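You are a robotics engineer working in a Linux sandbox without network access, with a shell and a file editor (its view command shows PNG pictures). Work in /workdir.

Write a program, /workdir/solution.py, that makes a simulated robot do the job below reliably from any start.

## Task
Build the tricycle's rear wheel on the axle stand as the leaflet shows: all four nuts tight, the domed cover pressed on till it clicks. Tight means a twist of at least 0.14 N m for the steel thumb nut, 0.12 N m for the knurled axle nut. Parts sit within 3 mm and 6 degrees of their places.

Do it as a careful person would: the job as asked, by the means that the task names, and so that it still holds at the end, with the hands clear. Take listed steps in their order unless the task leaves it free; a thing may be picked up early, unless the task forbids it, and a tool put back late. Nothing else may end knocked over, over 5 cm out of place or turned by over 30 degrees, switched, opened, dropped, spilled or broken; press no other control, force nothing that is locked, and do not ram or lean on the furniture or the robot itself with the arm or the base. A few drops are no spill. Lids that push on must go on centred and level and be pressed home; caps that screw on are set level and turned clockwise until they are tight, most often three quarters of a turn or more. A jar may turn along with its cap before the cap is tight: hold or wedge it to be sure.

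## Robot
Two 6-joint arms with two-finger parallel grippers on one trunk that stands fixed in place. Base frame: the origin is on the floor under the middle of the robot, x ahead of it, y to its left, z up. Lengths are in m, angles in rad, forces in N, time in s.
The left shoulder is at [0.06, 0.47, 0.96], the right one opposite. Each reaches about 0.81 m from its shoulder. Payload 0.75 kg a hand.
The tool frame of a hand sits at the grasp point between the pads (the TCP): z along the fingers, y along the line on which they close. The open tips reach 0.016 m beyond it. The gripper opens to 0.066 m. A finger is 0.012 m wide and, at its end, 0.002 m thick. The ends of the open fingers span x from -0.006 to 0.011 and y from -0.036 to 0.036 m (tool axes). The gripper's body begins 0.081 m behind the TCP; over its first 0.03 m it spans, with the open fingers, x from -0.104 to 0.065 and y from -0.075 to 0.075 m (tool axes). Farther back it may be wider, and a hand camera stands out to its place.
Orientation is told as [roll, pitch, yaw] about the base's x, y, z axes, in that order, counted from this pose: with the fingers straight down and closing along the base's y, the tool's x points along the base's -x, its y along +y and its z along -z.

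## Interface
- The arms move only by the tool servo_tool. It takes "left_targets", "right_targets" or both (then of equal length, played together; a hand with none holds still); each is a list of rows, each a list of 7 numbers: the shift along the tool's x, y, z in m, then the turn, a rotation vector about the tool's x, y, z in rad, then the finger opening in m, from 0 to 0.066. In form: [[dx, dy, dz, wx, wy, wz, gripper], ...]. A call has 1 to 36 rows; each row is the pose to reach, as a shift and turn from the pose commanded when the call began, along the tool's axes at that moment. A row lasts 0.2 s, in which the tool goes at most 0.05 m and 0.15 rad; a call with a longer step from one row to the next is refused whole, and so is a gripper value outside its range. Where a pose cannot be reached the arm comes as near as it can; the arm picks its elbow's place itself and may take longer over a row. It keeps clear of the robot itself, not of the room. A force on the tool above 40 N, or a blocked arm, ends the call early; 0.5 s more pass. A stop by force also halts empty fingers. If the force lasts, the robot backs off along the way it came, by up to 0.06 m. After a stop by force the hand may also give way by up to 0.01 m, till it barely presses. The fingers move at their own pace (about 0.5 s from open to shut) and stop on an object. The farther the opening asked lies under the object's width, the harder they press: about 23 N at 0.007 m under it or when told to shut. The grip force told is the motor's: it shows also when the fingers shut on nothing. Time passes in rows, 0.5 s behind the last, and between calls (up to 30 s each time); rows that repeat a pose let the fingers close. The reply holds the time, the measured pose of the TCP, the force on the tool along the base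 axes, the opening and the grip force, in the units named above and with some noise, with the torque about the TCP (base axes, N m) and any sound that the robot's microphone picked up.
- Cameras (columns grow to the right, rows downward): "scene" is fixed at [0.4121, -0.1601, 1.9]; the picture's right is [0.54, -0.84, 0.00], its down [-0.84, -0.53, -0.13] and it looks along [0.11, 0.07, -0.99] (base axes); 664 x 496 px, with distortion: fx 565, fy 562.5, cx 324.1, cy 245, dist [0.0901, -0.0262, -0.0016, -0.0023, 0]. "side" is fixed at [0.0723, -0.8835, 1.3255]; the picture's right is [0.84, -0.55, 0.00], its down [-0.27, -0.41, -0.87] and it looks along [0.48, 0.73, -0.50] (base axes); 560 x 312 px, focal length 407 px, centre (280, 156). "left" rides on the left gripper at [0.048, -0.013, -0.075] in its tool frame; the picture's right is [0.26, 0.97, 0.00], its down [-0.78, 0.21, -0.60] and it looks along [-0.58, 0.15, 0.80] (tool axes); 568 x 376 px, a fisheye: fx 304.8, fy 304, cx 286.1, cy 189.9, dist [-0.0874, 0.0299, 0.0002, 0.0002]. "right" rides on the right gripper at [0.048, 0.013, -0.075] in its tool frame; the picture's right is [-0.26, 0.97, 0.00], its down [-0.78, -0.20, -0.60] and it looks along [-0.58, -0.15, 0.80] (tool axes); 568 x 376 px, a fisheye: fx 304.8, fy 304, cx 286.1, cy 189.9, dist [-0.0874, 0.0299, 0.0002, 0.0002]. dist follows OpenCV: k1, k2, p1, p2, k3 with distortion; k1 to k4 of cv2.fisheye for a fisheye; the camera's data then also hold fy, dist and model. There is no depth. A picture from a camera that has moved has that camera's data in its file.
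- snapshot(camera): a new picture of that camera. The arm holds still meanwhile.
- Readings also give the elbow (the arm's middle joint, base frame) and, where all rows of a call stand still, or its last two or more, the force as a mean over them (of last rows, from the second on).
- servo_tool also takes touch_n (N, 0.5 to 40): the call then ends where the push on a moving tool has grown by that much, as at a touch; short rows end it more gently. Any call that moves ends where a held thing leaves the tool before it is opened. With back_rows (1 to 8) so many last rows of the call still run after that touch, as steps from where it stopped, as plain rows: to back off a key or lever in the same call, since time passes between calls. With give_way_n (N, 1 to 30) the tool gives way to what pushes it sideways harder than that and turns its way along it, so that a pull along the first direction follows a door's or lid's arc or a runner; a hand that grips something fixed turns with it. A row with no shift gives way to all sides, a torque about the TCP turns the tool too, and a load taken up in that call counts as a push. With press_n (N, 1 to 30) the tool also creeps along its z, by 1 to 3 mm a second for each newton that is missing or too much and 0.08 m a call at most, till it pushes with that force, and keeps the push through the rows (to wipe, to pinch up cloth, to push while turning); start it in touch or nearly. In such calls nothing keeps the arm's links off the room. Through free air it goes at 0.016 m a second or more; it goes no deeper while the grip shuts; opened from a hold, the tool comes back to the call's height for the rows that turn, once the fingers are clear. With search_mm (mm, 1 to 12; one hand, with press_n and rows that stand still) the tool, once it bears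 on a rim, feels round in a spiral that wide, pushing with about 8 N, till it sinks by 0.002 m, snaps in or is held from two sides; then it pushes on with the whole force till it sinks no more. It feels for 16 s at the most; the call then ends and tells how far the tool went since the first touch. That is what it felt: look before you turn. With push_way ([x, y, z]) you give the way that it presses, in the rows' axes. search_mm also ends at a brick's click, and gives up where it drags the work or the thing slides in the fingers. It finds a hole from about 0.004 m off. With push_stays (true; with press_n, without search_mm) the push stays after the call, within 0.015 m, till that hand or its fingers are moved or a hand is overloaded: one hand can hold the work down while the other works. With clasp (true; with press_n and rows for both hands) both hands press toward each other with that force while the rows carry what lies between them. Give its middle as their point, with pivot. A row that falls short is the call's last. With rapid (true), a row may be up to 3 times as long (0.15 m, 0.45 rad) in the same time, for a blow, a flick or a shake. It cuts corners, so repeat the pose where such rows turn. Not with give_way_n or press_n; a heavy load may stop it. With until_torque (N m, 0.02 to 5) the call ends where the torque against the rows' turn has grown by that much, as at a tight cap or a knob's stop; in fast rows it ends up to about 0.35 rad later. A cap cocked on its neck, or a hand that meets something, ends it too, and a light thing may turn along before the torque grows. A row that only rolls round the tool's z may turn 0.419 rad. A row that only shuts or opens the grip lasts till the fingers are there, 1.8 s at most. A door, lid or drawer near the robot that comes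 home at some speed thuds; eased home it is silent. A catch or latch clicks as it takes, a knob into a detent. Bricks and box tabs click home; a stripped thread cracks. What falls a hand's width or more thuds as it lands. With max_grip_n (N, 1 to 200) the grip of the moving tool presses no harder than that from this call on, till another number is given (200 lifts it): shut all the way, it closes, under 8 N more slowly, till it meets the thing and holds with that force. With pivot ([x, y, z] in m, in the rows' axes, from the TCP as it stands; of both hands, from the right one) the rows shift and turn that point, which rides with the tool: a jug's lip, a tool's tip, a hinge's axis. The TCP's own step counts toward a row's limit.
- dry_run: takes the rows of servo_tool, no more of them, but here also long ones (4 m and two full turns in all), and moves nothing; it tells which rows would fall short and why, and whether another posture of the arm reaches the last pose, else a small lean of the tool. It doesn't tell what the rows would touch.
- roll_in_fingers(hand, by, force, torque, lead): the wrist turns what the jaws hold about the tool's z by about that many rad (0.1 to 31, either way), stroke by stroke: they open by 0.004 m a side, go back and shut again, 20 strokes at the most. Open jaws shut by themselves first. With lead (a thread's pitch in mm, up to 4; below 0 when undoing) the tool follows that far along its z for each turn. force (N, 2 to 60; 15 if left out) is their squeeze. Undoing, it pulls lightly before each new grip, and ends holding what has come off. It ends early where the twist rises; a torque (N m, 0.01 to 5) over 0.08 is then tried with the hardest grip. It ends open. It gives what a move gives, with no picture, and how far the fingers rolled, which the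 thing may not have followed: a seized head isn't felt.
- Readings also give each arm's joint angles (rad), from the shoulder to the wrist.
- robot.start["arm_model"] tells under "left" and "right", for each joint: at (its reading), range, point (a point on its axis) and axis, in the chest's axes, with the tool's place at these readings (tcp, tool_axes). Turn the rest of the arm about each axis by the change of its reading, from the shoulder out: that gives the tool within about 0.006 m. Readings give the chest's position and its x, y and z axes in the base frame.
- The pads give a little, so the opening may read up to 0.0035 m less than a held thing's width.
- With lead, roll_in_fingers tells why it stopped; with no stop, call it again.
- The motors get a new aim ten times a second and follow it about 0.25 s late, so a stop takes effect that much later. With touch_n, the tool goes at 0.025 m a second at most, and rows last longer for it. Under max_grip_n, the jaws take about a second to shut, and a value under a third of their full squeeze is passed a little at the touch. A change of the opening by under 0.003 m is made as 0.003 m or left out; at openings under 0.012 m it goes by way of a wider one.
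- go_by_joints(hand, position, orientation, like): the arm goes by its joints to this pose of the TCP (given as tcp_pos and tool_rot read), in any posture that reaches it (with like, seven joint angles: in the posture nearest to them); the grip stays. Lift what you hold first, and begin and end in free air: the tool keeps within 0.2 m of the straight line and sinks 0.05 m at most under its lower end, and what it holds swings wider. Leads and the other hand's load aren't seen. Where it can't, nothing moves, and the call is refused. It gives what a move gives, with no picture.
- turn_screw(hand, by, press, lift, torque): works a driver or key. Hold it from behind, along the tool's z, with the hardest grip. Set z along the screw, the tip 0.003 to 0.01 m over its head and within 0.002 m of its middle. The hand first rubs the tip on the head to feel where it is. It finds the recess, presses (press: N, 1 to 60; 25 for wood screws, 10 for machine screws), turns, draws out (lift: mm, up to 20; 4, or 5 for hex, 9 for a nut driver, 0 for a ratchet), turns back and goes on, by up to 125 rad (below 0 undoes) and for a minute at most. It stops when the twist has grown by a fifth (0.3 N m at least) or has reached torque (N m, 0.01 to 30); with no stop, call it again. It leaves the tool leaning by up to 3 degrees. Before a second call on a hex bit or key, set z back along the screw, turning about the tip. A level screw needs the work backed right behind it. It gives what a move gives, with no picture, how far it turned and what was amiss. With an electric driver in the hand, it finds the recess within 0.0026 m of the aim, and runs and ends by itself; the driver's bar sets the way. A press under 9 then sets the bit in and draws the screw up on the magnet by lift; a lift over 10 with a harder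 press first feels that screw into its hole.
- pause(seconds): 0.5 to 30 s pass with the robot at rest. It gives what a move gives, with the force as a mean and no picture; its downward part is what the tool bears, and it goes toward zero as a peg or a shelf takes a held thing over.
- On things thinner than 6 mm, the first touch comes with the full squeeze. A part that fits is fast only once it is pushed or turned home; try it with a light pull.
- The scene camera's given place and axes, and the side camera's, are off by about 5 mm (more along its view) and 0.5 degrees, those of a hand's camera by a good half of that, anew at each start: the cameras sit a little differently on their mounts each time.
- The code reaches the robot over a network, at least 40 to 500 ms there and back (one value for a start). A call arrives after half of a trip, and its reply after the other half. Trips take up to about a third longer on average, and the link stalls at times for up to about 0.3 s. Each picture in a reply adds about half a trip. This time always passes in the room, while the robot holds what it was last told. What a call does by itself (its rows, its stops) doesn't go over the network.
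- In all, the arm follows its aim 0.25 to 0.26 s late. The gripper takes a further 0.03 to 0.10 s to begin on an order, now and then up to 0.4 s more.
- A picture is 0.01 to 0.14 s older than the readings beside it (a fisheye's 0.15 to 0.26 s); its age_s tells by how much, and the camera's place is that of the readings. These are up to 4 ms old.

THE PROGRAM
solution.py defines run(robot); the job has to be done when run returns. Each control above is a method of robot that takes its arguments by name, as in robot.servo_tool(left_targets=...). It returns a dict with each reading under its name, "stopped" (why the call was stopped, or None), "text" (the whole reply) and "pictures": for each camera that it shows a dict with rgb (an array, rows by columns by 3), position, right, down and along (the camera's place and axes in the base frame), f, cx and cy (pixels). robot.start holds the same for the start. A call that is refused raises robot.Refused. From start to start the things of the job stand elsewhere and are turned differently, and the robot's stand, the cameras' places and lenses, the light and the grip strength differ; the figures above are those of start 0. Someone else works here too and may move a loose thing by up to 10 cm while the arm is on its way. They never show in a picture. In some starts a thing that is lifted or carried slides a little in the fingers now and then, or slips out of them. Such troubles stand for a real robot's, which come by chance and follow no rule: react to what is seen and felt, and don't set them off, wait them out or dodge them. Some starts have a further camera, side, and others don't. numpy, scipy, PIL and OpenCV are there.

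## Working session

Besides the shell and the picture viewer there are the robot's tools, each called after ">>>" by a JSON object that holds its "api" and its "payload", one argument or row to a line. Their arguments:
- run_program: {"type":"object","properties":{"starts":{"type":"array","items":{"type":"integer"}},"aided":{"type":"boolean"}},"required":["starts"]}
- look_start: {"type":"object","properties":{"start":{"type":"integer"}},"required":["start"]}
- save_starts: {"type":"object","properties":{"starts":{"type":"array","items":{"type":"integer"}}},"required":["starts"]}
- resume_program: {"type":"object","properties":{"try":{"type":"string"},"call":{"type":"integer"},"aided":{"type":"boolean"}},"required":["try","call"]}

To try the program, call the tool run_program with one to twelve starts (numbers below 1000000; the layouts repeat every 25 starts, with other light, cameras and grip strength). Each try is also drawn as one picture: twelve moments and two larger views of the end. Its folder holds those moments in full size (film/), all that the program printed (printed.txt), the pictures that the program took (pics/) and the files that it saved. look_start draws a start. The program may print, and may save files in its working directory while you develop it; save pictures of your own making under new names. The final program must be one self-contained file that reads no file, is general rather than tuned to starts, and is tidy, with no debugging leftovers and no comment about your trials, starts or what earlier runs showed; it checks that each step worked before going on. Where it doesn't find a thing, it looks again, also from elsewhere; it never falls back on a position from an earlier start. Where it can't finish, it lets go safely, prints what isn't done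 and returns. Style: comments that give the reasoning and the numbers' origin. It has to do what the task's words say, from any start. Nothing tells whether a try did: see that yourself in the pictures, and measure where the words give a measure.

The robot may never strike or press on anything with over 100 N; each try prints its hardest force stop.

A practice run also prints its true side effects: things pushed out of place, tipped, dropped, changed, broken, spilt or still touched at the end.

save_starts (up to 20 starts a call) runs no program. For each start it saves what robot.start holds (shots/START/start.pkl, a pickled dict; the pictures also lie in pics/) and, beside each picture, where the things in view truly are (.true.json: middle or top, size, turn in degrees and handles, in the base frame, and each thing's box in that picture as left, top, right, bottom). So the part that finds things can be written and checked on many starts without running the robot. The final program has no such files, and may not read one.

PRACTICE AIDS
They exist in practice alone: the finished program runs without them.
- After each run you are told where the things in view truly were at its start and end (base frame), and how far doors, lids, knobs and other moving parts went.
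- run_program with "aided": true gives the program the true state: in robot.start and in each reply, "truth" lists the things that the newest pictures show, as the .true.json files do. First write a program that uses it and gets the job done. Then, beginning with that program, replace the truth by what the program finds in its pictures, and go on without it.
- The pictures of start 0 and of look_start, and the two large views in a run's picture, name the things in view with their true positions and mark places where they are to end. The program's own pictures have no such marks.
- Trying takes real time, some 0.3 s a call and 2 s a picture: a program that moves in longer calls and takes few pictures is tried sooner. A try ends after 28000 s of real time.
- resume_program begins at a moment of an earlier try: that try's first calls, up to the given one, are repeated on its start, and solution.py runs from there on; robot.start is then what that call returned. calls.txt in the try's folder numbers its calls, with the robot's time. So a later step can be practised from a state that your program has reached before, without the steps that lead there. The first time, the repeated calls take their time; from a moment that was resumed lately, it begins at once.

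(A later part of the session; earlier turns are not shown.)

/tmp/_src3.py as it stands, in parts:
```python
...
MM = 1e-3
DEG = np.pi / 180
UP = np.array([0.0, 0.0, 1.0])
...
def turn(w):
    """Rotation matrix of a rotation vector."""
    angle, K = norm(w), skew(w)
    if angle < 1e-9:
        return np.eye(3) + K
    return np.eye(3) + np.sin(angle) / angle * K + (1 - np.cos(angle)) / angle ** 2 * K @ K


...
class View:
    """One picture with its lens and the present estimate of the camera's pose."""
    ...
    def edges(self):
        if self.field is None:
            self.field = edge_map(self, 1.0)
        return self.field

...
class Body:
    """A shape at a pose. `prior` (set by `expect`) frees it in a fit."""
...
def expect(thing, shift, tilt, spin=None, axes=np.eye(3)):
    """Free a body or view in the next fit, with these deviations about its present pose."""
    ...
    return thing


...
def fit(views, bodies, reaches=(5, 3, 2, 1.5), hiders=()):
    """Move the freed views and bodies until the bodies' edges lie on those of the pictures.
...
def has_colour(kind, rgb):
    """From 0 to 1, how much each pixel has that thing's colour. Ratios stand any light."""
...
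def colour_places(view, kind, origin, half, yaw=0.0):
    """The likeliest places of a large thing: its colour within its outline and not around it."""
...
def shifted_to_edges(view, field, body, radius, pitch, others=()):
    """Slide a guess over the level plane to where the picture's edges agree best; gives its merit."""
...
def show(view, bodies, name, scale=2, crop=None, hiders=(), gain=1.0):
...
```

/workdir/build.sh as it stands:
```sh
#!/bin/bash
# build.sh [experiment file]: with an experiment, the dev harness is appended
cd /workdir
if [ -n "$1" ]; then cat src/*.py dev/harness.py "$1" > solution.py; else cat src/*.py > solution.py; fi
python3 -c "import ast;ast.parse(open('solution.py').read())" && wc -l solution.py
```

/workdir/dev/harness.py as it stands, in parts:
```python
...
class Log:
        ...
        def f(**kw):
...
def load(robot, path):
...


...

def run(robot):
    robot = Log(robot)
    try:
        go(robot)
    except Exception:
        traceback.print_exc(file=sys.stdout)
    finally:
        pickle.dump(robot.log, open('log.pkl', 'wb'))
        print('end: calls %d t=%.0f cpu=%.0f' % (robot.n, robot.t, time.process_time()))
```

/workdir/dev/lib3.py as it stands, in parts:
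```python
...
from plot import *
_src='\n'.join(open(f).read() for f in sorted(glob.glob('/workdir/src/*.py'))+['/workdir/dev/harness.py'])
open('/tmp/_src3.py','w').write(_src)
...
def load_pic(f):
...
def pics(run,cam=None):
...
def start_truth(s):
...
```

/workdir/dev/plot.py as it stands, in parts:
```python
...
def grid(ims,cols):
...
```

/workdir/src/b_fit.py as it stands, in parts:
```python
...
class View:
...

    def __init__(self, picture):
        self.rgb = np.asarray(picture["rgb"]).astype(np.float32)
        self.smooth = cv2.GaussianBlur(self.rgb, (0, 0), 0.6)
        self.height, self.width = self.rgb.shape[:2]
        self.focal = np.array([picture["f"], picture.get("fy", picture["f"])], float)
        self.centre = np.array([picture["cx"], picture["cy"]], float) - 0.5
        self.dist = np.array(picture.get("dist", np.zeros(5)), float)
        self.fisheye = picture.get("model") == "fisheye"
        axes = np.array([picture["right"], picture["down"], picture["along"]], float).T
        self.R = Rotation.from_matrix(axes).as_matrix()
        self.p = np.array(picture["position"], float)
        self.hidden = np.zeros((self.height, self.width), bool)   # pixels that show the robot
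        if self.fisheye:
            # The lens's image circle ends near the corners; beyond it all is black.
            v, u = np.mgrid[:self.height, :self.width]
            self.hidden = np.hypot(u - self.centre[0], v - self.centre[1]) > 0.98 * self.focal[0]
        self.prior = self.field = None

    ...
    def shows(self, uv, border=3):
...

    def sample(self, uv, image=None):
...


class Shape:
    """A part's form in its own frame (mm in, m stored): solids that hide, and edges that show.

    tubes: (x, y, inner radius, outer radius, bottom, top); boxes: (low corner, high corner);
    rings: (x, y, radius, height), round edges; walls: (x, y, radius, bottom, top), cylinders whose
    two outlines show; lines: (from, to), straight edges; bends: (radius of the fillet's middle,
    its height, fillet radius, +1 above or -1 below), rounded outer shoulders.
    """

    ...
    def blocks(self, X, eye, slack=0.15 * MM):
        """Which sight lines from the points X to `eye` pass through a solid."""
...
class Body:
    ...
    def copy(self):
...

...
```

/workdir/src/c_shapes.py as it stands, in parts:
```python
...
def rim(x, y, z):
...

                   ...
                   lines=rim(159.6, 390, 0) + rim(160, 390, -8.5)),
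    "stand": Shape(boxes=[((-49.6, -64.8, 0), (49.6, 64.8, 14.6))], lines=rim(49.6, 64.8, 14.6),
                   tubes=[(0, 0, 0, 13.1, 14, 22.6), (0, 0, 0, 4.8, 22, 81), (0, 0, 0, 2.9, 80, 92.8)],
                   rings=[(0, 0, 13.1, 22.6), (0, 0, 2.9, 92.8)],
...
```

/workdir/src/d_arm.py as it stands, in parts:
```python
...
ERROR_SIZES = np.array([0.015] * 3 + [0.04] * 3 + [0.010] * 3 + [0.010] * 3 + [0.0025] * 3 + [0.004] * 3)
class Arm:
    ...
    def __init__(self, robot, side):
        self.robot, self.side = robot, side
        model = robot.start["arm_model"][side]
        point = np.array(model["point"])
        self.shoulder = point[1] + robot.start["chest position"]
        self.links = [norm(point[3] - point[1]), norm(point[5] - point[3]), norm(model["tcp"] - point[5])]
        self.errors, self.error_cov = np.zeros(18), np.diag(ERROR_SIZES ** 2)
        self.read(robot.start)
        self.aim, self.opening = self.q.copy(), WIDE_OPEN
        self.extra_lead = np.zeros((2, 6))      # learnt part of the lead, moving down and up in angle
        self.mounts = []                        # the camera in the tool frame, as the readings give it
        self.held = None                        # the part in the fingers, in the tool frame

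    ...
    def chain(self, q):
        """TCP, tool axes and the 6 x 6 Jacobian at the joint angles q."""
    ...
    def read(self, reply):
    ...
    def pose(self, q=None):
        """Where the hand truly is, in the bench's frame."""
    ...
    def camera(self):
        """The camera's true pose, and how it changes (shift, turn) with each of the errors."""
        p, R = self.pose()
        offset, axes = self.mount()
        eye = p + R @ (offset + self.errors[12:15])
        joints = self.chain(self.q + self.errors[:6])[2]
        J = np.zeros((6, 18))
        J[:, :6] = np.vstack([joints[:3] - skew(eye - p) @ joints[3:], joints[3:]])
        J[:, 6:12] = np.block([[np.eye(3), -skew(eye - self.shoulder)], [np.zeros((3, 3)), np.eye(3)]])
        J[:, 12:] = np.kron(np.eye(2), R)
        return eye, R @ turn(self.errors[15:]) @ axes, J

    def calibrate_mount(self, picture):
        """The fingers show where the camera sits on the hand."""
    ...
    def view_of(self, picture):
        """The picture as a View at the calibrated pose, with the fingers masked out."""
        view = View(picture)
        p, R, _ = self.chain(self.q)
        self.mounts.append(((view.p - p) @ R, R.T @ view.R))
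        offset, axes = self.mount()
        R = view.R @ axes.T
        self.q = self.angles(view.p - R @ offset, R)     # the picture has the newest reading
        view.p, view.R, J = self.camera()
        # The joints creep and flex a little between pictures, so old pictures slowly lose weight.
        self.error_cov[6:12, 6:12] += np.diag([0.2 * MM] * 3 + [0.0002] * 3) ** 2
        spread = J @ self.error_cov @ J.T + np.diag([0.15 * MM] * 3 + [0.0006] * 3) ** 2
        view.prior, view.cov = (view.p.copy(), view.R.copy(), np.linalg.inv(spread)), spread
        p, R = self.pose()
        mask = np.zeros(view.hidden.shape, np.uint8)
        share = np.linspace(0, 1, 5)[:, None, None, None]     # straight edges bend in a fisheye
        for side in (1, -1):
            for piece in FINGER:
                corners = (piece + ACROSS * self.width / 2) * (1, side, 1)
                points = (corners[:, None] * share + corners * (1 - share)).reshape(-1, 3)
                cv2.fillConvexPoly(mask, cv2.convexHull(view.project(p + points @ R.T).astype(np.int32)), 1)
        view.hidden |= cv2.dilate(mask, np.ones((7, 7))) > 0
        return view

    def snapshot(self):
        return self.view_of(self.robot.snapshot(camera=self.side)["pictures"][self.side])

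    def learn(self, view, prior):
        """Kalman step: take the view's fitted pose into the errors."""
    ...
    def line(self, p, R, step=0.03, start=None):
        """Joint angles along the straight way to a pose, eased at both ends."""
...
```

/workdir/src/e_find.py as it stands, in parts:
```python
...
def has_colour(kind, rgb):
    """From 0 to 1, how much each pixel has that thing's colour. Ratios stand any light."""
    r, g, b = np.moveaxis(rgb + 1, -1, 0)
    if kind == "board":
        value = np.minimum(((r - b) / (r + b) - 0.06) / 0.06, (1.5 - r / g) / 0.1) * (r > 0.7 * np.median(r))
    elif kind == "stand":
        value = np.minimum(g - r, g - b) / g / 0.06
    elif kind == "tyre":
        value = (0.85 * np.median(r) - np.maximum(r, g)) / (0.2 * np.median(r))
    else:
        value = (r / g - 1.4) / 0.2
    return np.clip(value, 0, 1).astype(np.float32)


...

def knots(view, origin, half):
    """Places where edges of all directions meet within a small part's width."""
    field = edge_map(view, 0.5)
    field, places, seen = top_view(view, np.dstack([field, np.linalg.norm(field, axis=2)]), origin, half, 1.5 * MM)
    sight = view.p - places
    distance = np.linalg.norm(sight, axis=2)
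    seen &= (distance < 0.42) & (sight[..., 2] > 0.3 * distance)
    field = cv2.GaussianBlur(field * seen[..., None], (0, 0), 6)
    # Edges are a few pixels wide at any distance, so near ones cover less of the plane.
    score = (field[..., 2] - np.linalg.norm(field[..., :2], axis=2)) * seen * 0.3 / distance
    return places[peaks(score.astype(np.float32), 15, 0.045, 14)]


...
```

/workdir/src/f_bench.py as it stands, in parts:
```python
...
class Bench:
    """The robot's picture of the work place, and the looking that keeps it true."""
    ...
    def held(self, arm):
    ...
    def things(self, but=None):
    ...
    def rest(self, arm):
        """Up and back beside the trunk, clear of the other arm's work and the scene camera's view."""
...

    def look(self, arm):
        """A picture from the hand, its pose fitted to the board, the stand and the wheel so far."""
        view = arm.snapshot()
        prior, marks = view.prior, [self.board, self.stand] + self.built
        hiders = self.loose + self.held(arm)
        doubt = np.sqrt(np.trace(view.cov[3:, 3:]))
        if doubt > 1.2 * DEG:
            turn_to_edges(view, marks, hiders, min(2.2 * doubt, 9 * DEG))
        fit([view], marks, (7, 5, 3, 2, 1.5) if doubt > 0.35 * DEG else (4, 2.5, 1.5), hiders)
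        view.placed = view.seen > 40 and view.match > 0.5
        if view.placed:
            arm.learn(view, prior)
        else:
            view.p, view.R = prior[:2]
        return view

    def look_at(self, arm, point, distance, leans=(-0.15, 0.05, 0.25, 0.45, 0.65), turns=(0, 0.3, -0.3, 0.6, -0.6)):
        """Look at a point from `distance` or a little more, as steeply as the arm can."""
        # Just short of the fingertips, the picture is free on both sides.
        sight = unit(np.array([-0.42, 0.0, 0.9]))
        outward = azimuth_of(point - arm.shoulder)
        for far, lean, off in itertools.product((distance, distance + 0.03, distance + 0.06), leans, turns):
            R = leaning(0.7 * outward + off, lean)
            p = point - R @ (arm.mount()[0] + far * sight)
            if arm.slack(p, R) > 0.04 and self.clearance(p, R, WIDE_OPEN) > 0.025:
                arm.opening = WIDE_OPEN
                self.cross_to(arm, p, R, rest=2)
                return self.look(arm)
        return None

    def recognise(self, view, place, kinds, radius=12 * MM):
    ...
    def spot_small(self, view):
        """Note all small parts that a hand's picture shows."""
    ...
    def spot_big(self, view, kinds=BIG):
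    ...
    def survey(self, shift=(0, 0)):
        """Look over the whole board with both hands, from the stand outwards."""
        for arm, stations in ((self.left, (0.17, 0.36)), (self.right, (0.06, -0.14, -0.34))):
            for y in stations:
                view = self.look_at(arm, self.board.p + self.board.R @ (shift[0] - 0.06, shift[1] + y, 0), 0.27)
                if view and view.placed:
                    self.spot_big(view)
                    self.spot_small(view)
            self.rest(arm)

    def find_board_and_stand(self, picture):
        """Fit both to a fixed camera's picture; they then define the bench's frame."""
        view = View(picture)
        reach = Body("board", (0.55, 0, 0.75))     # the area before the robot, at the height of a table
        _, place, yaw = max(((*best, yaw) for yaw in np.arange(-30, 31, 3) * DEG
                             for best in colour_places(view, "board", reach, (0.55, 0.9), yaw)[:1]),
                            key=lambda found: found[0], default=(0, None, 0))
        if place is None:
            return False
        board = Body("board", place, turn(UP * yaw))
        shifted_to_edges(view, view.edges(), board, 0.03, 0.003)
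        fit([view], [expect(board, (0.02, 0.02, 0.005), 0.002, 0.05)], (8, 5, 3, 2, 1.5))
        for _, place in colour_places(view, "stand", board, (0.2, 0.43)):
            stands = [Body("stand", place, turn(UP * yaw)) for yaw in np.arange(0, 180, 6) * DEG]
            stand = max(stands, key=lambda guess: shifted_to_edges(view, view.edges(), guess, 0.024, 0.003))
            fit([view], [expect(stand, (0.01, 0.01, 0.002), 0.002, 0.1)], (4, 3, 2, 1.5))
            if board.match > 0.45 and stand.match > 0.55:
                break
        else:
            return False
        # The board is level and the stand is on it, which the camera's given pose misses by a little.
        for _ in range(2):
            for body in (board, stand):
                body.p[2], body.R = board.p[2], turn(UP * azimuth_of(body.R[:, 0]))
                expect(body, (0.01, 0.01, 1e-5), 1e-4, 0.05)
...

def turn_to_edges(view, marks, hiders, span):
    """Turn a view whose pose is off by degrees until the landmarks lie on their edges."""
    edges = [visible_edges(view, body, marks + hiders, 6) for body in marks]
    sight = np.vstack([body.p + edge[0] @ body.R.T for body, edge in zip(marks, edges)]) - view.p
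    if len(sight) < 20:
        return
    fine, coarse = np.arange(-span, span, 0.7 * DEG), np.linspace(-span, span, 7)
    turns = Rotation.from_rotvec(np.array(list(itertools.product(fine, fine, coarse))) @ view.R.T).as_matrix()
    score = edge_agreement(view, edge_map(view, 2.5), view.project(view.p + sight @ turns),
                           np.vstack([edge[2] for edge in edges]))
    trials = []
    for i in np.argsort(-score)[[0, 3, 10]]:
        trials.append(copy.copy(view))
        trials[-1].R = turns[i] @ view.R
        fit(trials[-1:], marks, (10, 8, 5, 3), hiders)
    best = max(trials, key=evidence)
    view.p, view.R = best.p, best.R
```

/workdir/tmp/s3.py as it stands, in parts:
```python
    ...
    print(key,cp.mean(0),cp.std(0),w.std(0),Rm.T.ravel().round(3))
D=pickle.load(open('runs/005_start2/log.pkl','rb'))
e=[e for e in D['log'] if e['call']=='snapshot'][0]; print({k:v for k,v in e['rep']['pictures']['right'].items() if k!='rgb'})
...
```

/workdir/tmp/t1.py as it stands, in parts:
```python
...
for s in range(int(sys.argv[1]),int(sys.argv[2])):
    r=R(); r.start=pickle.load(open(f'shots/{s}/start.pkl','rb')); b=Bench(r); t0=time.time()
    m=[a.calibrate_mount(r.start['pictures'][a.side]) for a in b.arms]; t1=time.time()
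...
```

View /workdir/tmp/p.png

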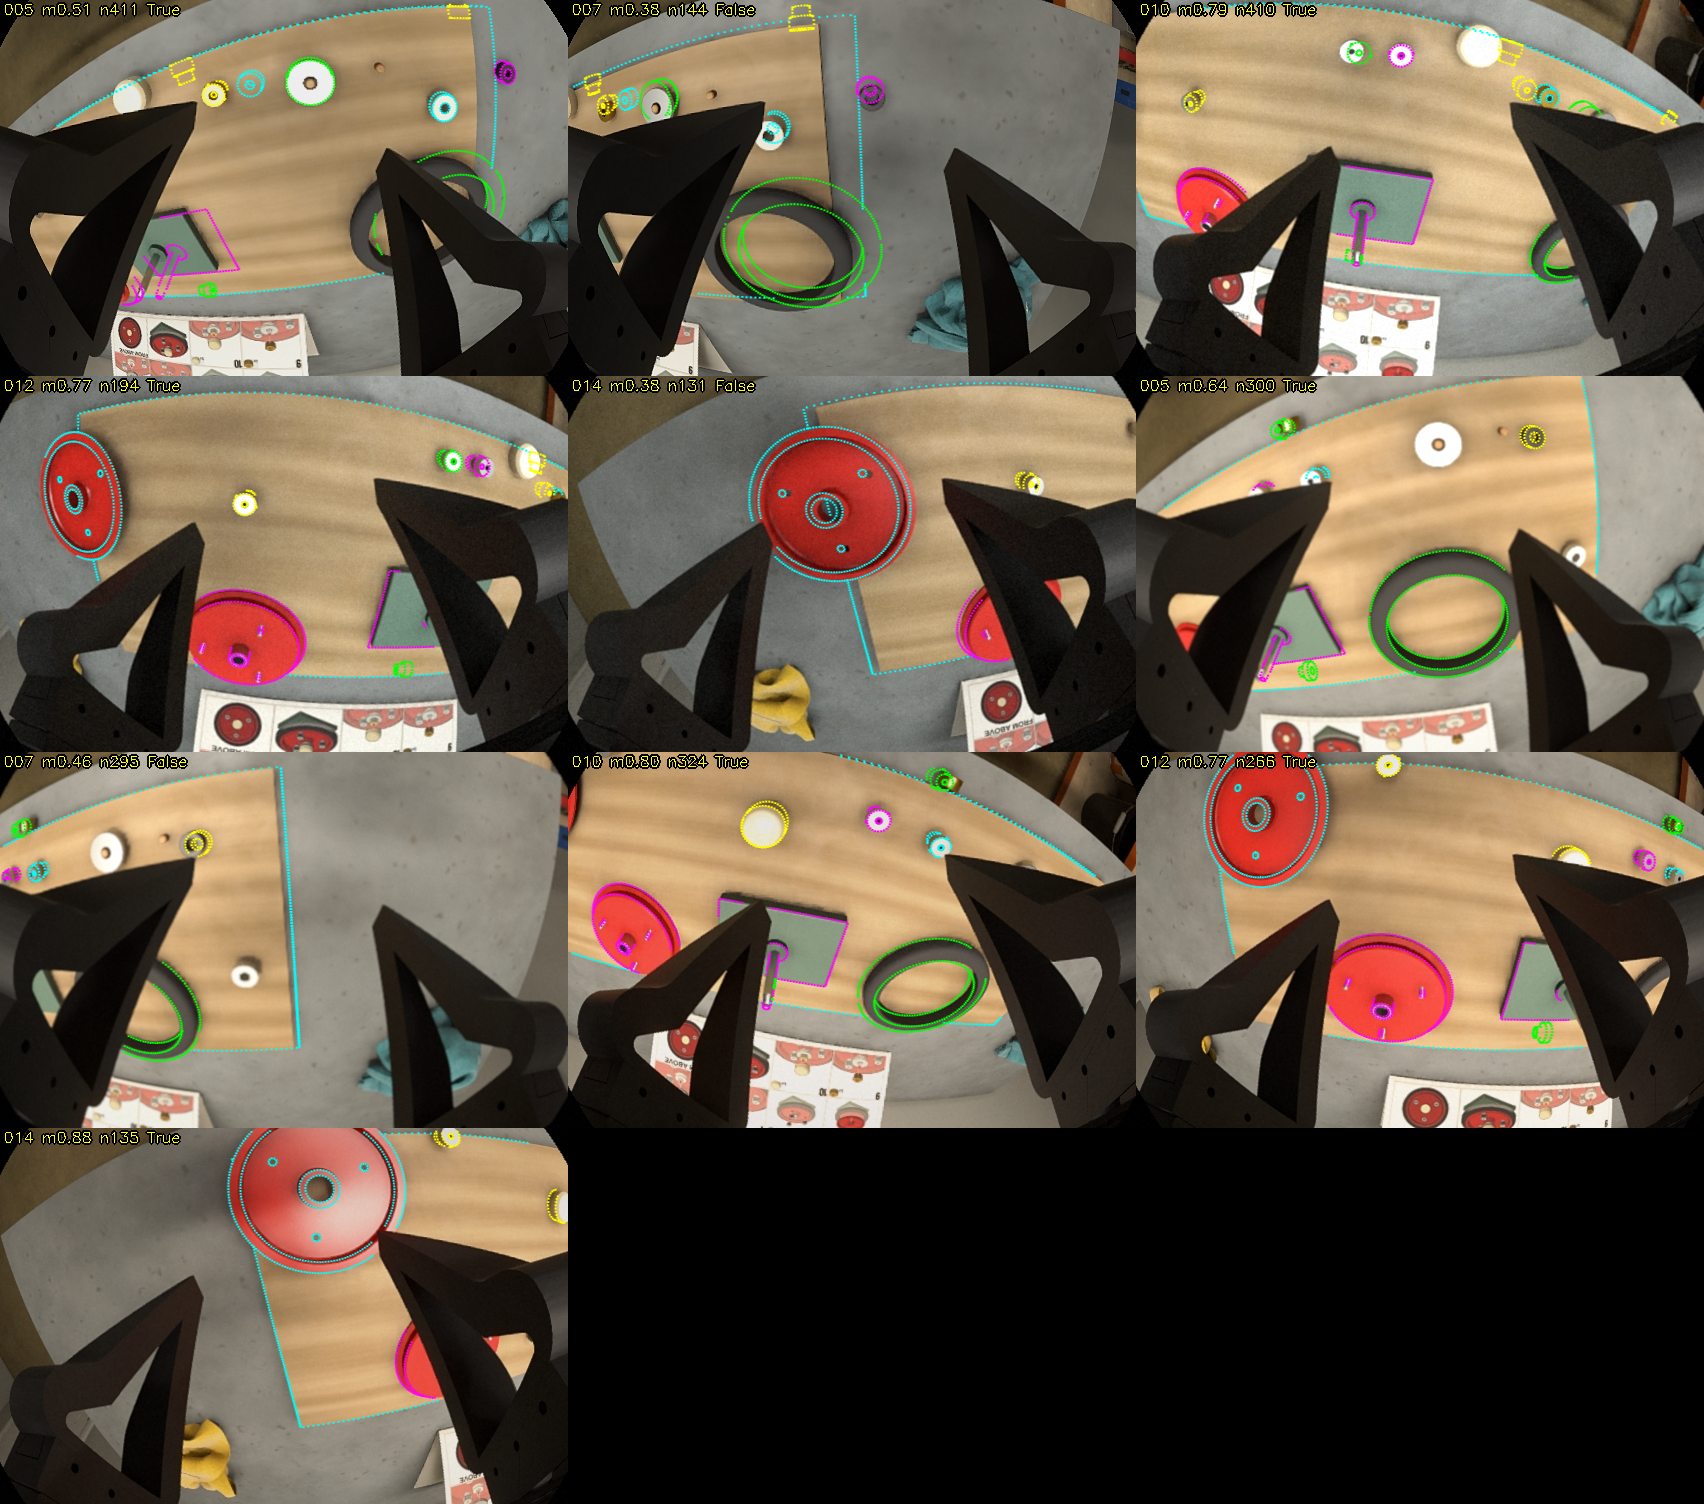

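```bash
cd /workdir; cat > tmp/t3.py <<'E'
import sys; sys.path.insert(0,'dev')
from lib3 import *
ims=[]
for run in sys.argv[1:]:
    pic=load_pic(pics(run,'scene')[-1]); view=View(pic)
    reach = Body("board", (0.55, 0, 0.75))
    sc, place, yaw = max(((*best, yaw) for yaw in np.arange(-30, 31, 3) * DEG for best in colour_places(view, "board", reach, (0.55, 0.9), yaw)[:1]), key=lambda found: found[0], default=(0, None, 0))
    board = Body("board", place, turn(UP * yaw)); print(sc,place*1e3,yaw/DEG)
    shifted_to_edges(view, view.edges(), board, 0.03, 0.003)
    fit([view], [expect(board, (0.02, 0.02, 0.005), 0.002, 0.05)], (8, 5, 3, 2, 1.5)); print(board.match,[(a,b*1e3) for a,b in colour_places(view, "stand", board, (0.2, 0.43))])
    ims+= [show(view,[board],None,1), (np.dstack([has_colour('board',view.smooth),has_colour('stand',view.smooth),has_colour('disc',view.smooth)])*255).astype(np.uint8)]
cv2.imwrite('tmp/p.png',grid(ims,2))
E
python3 tmp/t3.py runs/007_start4 runs/007_start7
```

```text
0.3117553 [ 335. -185.  750.] 3.0
0.1649193032575684 [(np.float32(0.67202723), array([ 492.4, -254.8,  750.4]))]
0.38237128 [430. -40. 750.] -3.0
0.2069213980761186 [(np.float32(0.64440495), array([576.2, -45.4, 746.4]))]
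```

View /workdir/tmp/p.png

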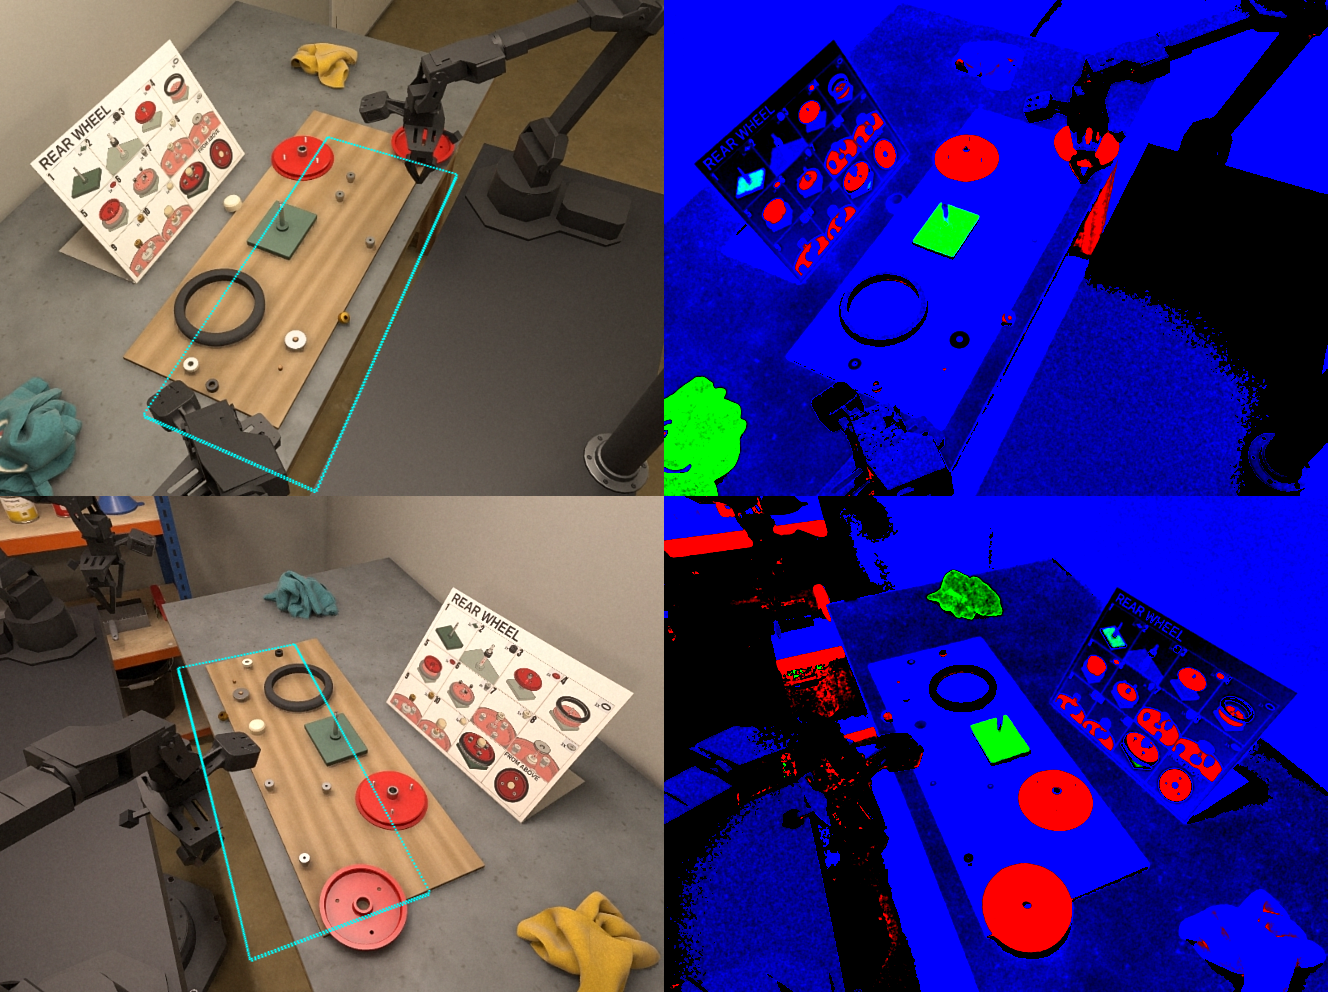

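```bash
cd /workdir; f=$(python3 - <<'E'
import glob,os
p=sorted(glob.glob('/workdir/runs/006_start1/pics/*_right.png'),key=lambda f:int(os.path.basename(f).split('_')[0]))
print(' '.join(p[-4:]))
E
); python3 tmp/mont.py tmp/p.png 4 0.6 $f
```

```text
(no output)
```

View /workdir/tmp/p.png

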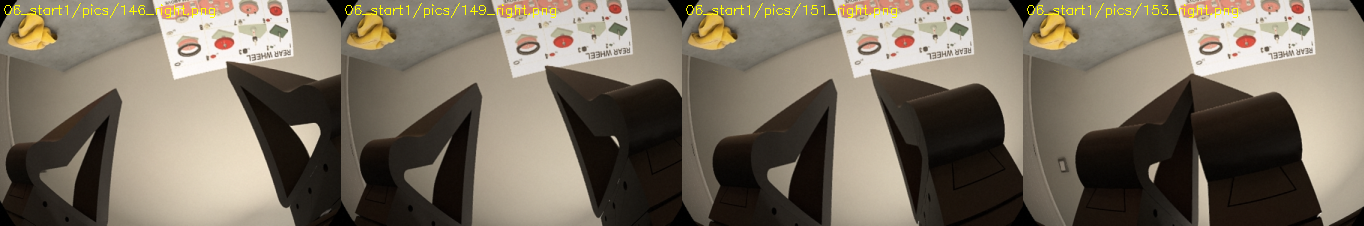

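```bash
cd /workdir; python3 - <<'E'
p='src/b_fit.py'; s=open(p).read()
s=s.replace('''    def __init__(self, picture):
        self.rgb = np.asarray(picture["rgb"]).astype(np.float32)
''','''    def __init__(self, picture, cast=1.0):
        self.rgb = (np.asarray(picture["rgb"]) / cast).astype(np.float32)
''')
s=s.replace('''class Shape:''','''def colour_cast(picture):
    """The tint that a camera gives to grey. The table is the bluest of the large, lit surfaces."""
    rgb = cv2.resize(np.asarray(picture["rgb"]), (64, 48), interpolation=cv2.INTER_AREA).reshape(-1, 3) + 1.0
    rgb = rgb[(rgb.min(1) > 60) & (rgb.max(1) < 235)]
    warmth = rgb[:, 0] / rgb[:, 2]
    low, high = np.percentile(warmth, (8, 25))
    grey = np.median(rgb[(warmth >= low) & (warmth <= high)], 0)
    return grey / grey.mean()


class Shape:''')
open(p,'w').write(s)

p='src/d_arm.py'; s=open(p).read()
s=s.replace('''        self.held = None  ''','''        self.cast = None                        # the camera's tint
        self.held = None  ''')
s=s.replace('''        view = View(picture)
        p, R, _ = self.chain(self.q)
''','''        view = View(picture, 1.0 if self.cast is None else self.cast)
        p, R, _ = self.chain(self.q)
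''')
s=s.replace('''        return self.view_of(self.robot.snapshot(camera=self.side)["pictures"][self.side])
''','''        picture = self.robot.snapshot(camera=self.side)["pictures"][self.side]
        if self.cast is None:       # the first picture is a wide one, with the table in it
            self.cast = colour_cast(picture)
        return self.view_of(picture)
''')
open(p,'w').write(s)

p='src/f_bench.py'; s=open(p).read()
old=s[s.index("    def look(self, arm):"):s.index("    def look_at(")]
new='''    def look(self, arm):
        """A picture from the hand, its pose fitted to the board, the stand and the wheel so far."""
        view = arm.snapshot()
        doubt = np.sqrt(np.trace(view.cov[3:, 3:]))
        if doubt < 1 * DEG:
            self.place(arm, view, False)
        if not view.placed:
            self.place(arm, view, True)
        return view

    def place(self, arm, view, lost):
        """Fit the view to the landmarks; if they lie on its edges, the arm learns from that."""
        cov = arm.error_cov.copy()
        if lost:
            arm.error_cov[:12, :12] += np.diag(0.3 * ERROR_SIZES[:12]) ** 2
        prior = arm.expect_view(view)
        if lost:
            align_by_wood(view, self.board, self.things())
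        # The scene camera found these two to about a millimetre; the axle is the frame's origin.
        marks = [expect(self.board.copy(), (0.8 * MM, 0.8 * MM, 0.3 * MM), 0.0005, 0.001),
                 expect(self.stand.copy(), 0.02 * MM, 0.0002, 0.005)] + self.built
        fit([view], marks, (7, 5, 3, 2, 1.5) if lost else (5, 3, 2, 1.5), self.loose + self.held(arm))
        view.placed = view.seen > 40 and view.match > 0.58
        if view.placed:
            arm.learn(view, prior)
        else:
            arm.error_cov = cov
            view.p, view.R = prior[:2]

'''
s=s.replace(old,new)
s=s[:s.index("def turn_to_edges")].rstrip()+"\n"
s=s.replace("view = View(picture)\n        reach","view = View(picture, colour_cast(picture))\n        reach")
s=s.replace('''for arm, stations in ((self.left, (0.17, 0.36)), (self.right, (0.06, -0.14, -0.34))):''','''for arm, stations in ((self.left, (0.16, 0.34)), (self.right, (0.03, -0.15, -0.33))):''')
s=s.replace("(shift[0] - 0.06, shift[1] + y, 0), 0.27)","(shift[0] - 0.09, shift[1] + y, 0), 0.3)")
open(p,'w').write(s)

p='src/d_arm.py'; s=open(p).read()
old=s[s.index("        view.p, view.R, J = self.camera()\n"):s.index("        p, R = self.pose()\n        mask")]
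new='''        # The joints creep and flex a little between pictures, so old pictures slowly lose weight.
        self.error_cov[6:12, 6:12] += np.diag([0.3 * MM] * 3 + [0.0004] * 3) ** 2
        self.expect_view(view)
'''
s=s.replace(old,new)
s=s.replace('''    def snapshot(self):''','''    def expect_view(self, view):
        """Set a view to the camera's calibrated pose, free to move by as much as that is in doubt."""
        view.p, view.R, J = self.camera()
        view.cov = J @ self.error_cov @ J.T + np.diag([0.15 * MM] * 3 + [0.0006] * 3) ** 2
        view.prior, view.placed = (view.p.copy(), view.R.copy(), np.linalg.inv(view.cov)), False
        return view.prior

    def snapshot(self):''')
open(p,'w').write(s)

p='src/e_find.py'; s=open(p).read()
s=s.replace("((r - b) / (r + b) - 0.06) / 0.06","((r - b) / (r + b) - 0.1) / 0.08")
s=s.replace('''def knots(''','''def align_by_wood(view, board, things):
    """Bring a view that is off by degrees to where it shows wood just where the bare board is."""
    pitch, half = 4 * MM, np.array([0.2, 0.44])
    x, y = np.meshgrid(*(np.arange(-h, h, pitch) for h in half))
    bare = ((np.abs(x) < 0.16) & (np.abs(y) < 0.39)).ravel()
    X = board.p + np.c_[x.ravel(), y.ravel(), 0 * x.ravel()] @ board.R.T
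    for body in things:
        bare &= ~body.shape.blocks((X - body.p) @ body.R, (view.p - body.p) @ body.R)
    plan = cv2.GaussianBlur(bare.reshape(x.shape).astype(np.float32), (0, 0), 1)
    uv = np.mgrid[4:view.width:9, 4:view.height:9].reshape(2, -1).T.astype(float)
    uv = uv[view.shows(uv)]
    wood, rays = has_colour("board", view.sample(uv)) - 0.5, view.rays(uv)
    mean, cov, random = np.zeros(6), 2 * view.cov, np.random.default_rng(0)
    for _ in range(12):     # draw poses, keep the best tenth, and draw again about those
        moves = random.multivariate_normal(mean, cov, 300)
        sight = rays @ Rotation.from_rotvec(-moves[:, 3:]).as_matrix() @ board.R
        eye = ((view.p + moves[:, :3] - board.p) @ board.R)[:, None]
        hits = eye[..., :2] + sight[..., :2] * eye[..., 2:] / np.maximum(-sight[..., 2:], 1e-3)
        score = view.sample((hits + half) / pitch, plan) @ wood - 0.1 * (moves @ view.prior[2] * moves).sum(1)
        best = moves[np.argsort(-score)[:30]]
        mean, cov = best.mean(0), 1.3 * np.cov(best.T) + 0.1 * cov
    view.p, view.R = view.p + mean[:3], turn(mean[3:]) @ view.R


def knots(''')
open(p,'w').write(s)
E
cat > dev/replay.py <<'E'
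from lib3 import *
class Replay:
    """feeds the recorded pictures of a run to the present perception code"""
    def __init__(s,run):
        s.run=run; s.log=pickle.load(open(run+'/log.pkl','rb')); s.start=pickle.load(open(run+'/start.pkl','rb')); s.truth={}; s.n=0
        s.files=[f for f in pics(run) if not os.path.basename(f).startswith('000')]
        for t in start_truth(int(run.split('start')[-1])): s.truth[t['name']]=t
    def shots(s):
        last=s.start; k=0
        for e in s.log:
            if e['call']=='snapshot':
                yield e['kw']['camera'],last,load_pic(s.files[k]); k+=1
            else: last=e['rep']
    def snapshot(s,camera): return {'pictures':{camera:s.pic}}
def replay(run,spot=True,n=99):
    r=Replay(run); b=Bench(r); views=[]
    for a in b.arms: a.calibrate_mount(r.start['pictures'][a.side])
    for cam,rep,pic in r.shots():
        if len(views)>=n: break
        if cam=='scene':
            if b.stand is None and not b.find_board_and_stand(pic): print(run,'NO BOARD'); return b,[]
        elif cam in('left','right'):
            a=getattr(b,cam); a.read(rep); r.pic=pic; v=b.look(a); views.append(v)
            if spot and v.placed: b.spot_big(v); b.spot_small(v)
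    return b,views
E
python3 - <<'E'
p='/workdir/dev/harness.py'; s=open(p).read()
s=s.replace('''    robot = Log(robot)
    try:''','''    pickle.dump(robot.start, open('start.pkl', 'wb'))
    robot = Log(robot)
    sys.stdout = Tee(sys.stdout)
    try:''')
s=s.replace('''def run(robot):''','''class Tee:
    """everything goes to out.txt; only lines that start with ! are printed"""
    def __init__(s, out): s.out, s.f, s.buf = out, open('out.txt', 'w'), ''
    def write(s, t):
        s.f.write(t); s.f.flush(); s.buf += t
        while '\\n' in s.buf:
            line, s.buf = s.buf.split('\\n', 1)
            if line.startswith('!'): s.out.write(line + '\\n')
    def flush(s): pass


def run(robot):''')
s=s.replace("traceback.print_exc(file=sys.stdout)","traceback.print_exc(file=sys.stdout); print('! crashed', traceback.format_exc().split('\\n')[-2])")
open(p,'w').write(s)
E
for s in 0 1 2 10 13 22; do cp shots/$s/start.pkl runs/007_start$s/; done; ls runs/007_start0/pics
cat > tmp/v2.py <<'E'
import sys; sys.path.insert(0,'dev')
from replay import *
for run in sys.argv[1:]:
    t=time.time(); b,views=replay(run,False)
    print(run,' '.join('%.2f/%d%s'%(v.match,v.seen,'' if v.placed else '!') for v in views),[a.cast*100 for a in b.arms],'%.1fs'%(time.time()-t))
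E
python3 tmp/v2.py runs/007_start{0,1,2,10,13,22}; python3 tmp/t1.py 0 25 | cut -c1-90
```

```text
000_left.json
000_left.png
000_right.json
000_right.png
000_scene.json
000_scene.png
000_side.json
000_side.png
003_scene.json
003_scene.png
005_left.json
005_left.png
008_left.json
008_left.png
012_right.json
012_right.png
015_right.json
015_right.png
018_right.json
018_right.png
runs/007_start0 0.78/386 0.86/261 0.78/414 0.76/199 0.87/126 [array([101.7, 101.7,  96.5]), array([ 99.3, 102. ,  98.7])] 2.6s
runs/007_start1 0.81/275 0.87/296 0.80/326 0.77/265 0.69/186 [array([104.5, 101.6,  93.9]), array([105.7, 101.2,  93.2])] 2.2s
runs/007_start2 0.78/374 0.78/160 0.82/357 0.75/261 0.66/184 [array([101.6,  99.6,  98.9]), array([102.2, 100. ,  97.8])] 3.5s
runs/007_start10 0.80/333 0.80/253 0.81/305 0.82/251 0.84/145 [array([106. , 101.2,  92.8]), array([108.4, 102.5,  89.1])] 1.9s
runs/007_start13 0.85/317 0.85/317 0.81/325 0.87/221 0.89/111 [array([103.5, 102.3,  94.2]), array([102.9, 103.5,  93.6])] 2.4s
runs/007_start22 0.83/348 0.82/158 0.76/446 0.86/200 0.86/108 [array([103. , 101.3,  95.7]), array([ 98.2, 102. ,  99.8])] 2.3s
0 True 0.3s 1.3s off [-9.  4.  8.] rel [39.5  0.2] yaw 0.4 -2.6 m 0.77 0.71  tyre 0.94 [-2
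1 True 0.3s 0.9s off [-8.  8.  5.] rel [40.2  0.3] yaw 0.5 0.5 m 0.73 0.83  tyre 0.94 [-2.
2 True 0.2s 2.5s off [ -1.  -5. -13.] rel [40.5 -0.6] yaw -0.1 -0.2 m 0.78 0.80  tyre 0.92
3 True 0.3s 1.1s off [-3.  2. -4.] rel [40.1  0.1] yaw 0.1 -0.2 m 0.74 0.79  tyre 0.96 [-0
4 [True, True] FAIL
5 True 0.3s 1.3s off [ 9. -2.  0.] rel [40.5  0.4] yaw -0.4 -0.2 m 0.75 0.85  tyre 0.95 [ 
6 True 0.3s 1.7s off [-2.  0.  3.] rel [40.3 -0.2] yaw -0.2 -0.3 m 0.79 0.86  tyre 0.97 [ 
7 True 0.3s 0.9s off [-8.  1. -6.] rel [40.6  0.5] yaw 0.4 0.3 m 0.66 0.84  tyre 0.96 [-2.
8 True 0.2s 0.9s off [ 2.  3. -1.] rel [40.8 -0.6] yaw 0.4 0.4 m 0.77 0.88  tyre 0.96 [-2.
9 True 0.4s 0.9s off [ 3. -7. -8.] rel [40.8  0.9] yaw -0.4 -0.4 m 0.74 0.85  tyre 0.94 [ 
10 True 0.3s 0.8s off [ 3.  6. -2.] rel [39.4 -0.3] yaw 0.2 0.1 m 0.70 0.89  tyre 0.94 [-0
11 True 0.4s 0.9s off [-0.  5.  0.] rel [41.2  0.3] yaw -0.3 -0.4 m 0.77 0.87  tyre 0.92 [
12 True 0.3s 1.3s off [ 7. -4. -8.] rel [39.6 -0.3] yaw 0.1 0.1 m 0.78 0.83  tyre 0.96 [ 0
13 True 0.4s 1.4s off [5. 5. 5.] rel [40.2 -0.2] yaw 0.0 -0.0 m 0.73 0.88  tyre 0.95 [-0. 
14 True 0.2s 1.3s off [ 12. -11.  -5.] rel [40.1  0.4] yaw -0.5 -0.4 m 0.68 0.86  tyre 0.9
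15 True 0.3s 1.3s off [ 2.  5. -7.] rel [40.5  0.1] yaw 0.1 0.1 m 0.63 0.83  tyre 0.94 [-1
16 True 0.2s 1.1s off [10. -7. -1.] rel [40.2 -0.1] yaw -0.4 -0.4 m 0.72 0.88  tyre 0.95 [
17 True 0.3s 0.9s off [ 3. -5. -9.] rel [40.5  0.4] yaw -0.1 -0.1 m 0.65 0.84  tyre 0.90 [
18 True 0.3s 1.0s off [ 2.  8. -8.] rel [40.3  0.1] yaw -0.1 -0.1 m 0.79 0.88  tyre 0.56 [
19 True 0.3s 1.7s off [-6.  4. -7.] rel [40.5  0.7] yaw 0.3 0.2 m 0.74 0.87  tyre 0.95 [-2
20 True 0.3s 0.9s off [-4.  1. -0.] rel [40.2  0.1] yaw 0.3 0.4 m 0.73 0.88  tyre 0.95 [-2
21 True 0.3s 1.3s off [  1.   1. -12.] rel [40.2  0.6] yaw -0.1 -0.0 m 0.76 0.87  tyre 0.9
22 True 0.3s 1.3s off [-1. -2. -5.] rel [40.3 -0. ] yaw 0.3 0.2 m 0.82 0.89  tyre 0.91 [-2
23 True 0.3s 1.1s off [-9. -0. -4.] rel [40.5 -0.1] yaw 0.2 0.1 m 0.73 0.84  tyre 0.94 [-1
24 True 0.3s 0.9s off [ -5. -16.  -4.] rel [40.3  0.1] yaw -0.3 -0.2 m 0.79 0.89  tyre 0.9
```

```bash
cd /workdir; python3 - <<'E'
p='src/f_bench.py'; s=open(p).read()
old=s[s.index("            stand = max(stands, key=lambda guess: shifted"):s.index("            if board.match > 0.45")]
new='''            stands = sorted(stands, key=lambda guess: -shifted_to_edges(view, view.edges(), guess, 0.024, 0.003))[:4]
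            for stand in stands:
                fit([view], [expect(stand, (0.01, 0.01, 0.002), 0.002, 0.1)], (4, 3, 2, 1.5))
            stand = max(stands, key=evidence)
'''
s=s.replace(old,new)
open(p,'w').write(s)
p='src/c_shapes.py'; s=open(p).read()
s=s.replace('''"stand": Shape(boxes=[((-49.6, -64.8, 0), (49.6, 64.8, 14.6))], lines=rim(49.6, 64.8, 14.6),''','''"stand": Shape(boxes=[((-49.6, -64.8, 0), (49.6, 64.8, 14.6))],
                   lines=rim(49.6, 64.8, 14.6) + rim(50, 65, 0),''')
open(p,'w').write(s)
E
python3 tmp/t1.py 0 4 | cut -c1-90;python3 tmp/v2.py runs/007_start{0,1,2} | cut -c1-70
cat > exp/e1.py <<'E'
def go(robot):
    b = Bench(robot)
    print('!', [a.calibrate_mount(robot.start['pictures'][a.side]) for a in b.arms], end=' ')
    for a in b.arms: b.rest(a)
    pic = robot.snapshot(camera='scene')['pictures']['scene']
    ok = b.find_board_and_stand(pic)
    if not ok: print('no board'); return
    b.spot_small = b.spot_big = lambda v: print('%.2f' % v.match, end=' ')
    b.survey(); print()
E
./build.sh exp/e1.py
```

```text
0 True 0.4s 1.3s off [-8.  6.  8.] rel [41.4  2.2] yaw 0.4 0.4 m 0.77 0.75  tyre 0.94 [-3.
1 True 0.3s 0.9s off [-8.  9.  5.] rel [40.3  0.4] yaw 0.5 0.4 m 0.73 0.80  tyre 0.94 [-2.
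2 True 0.3s 2.5s off [ -1.  -5. -13.] rel [40.4 -0.6] yaw -0.1 -0.4 m 0.78 0.78  tyre 0.92
3 True 0.3s 1.1s off [-3.  2. -4.] rel [39.1  0.2] yaw 0.1 0.0 m 0.74 0.74  tyre 0.96 [ 1.
runs/007_start0 0.72/422 0.86/261 0.74/449 0.66/233 0.87/126 [array([1
runs/007_start1 0.73/307 0.87/296 0.74/366 0.71/301 0.69/186 [array([1
runs/007_start2 0.73/409 0.78/160 0.76/391 0.69/297 0.66/184 [array([1
1219 solution.py
```

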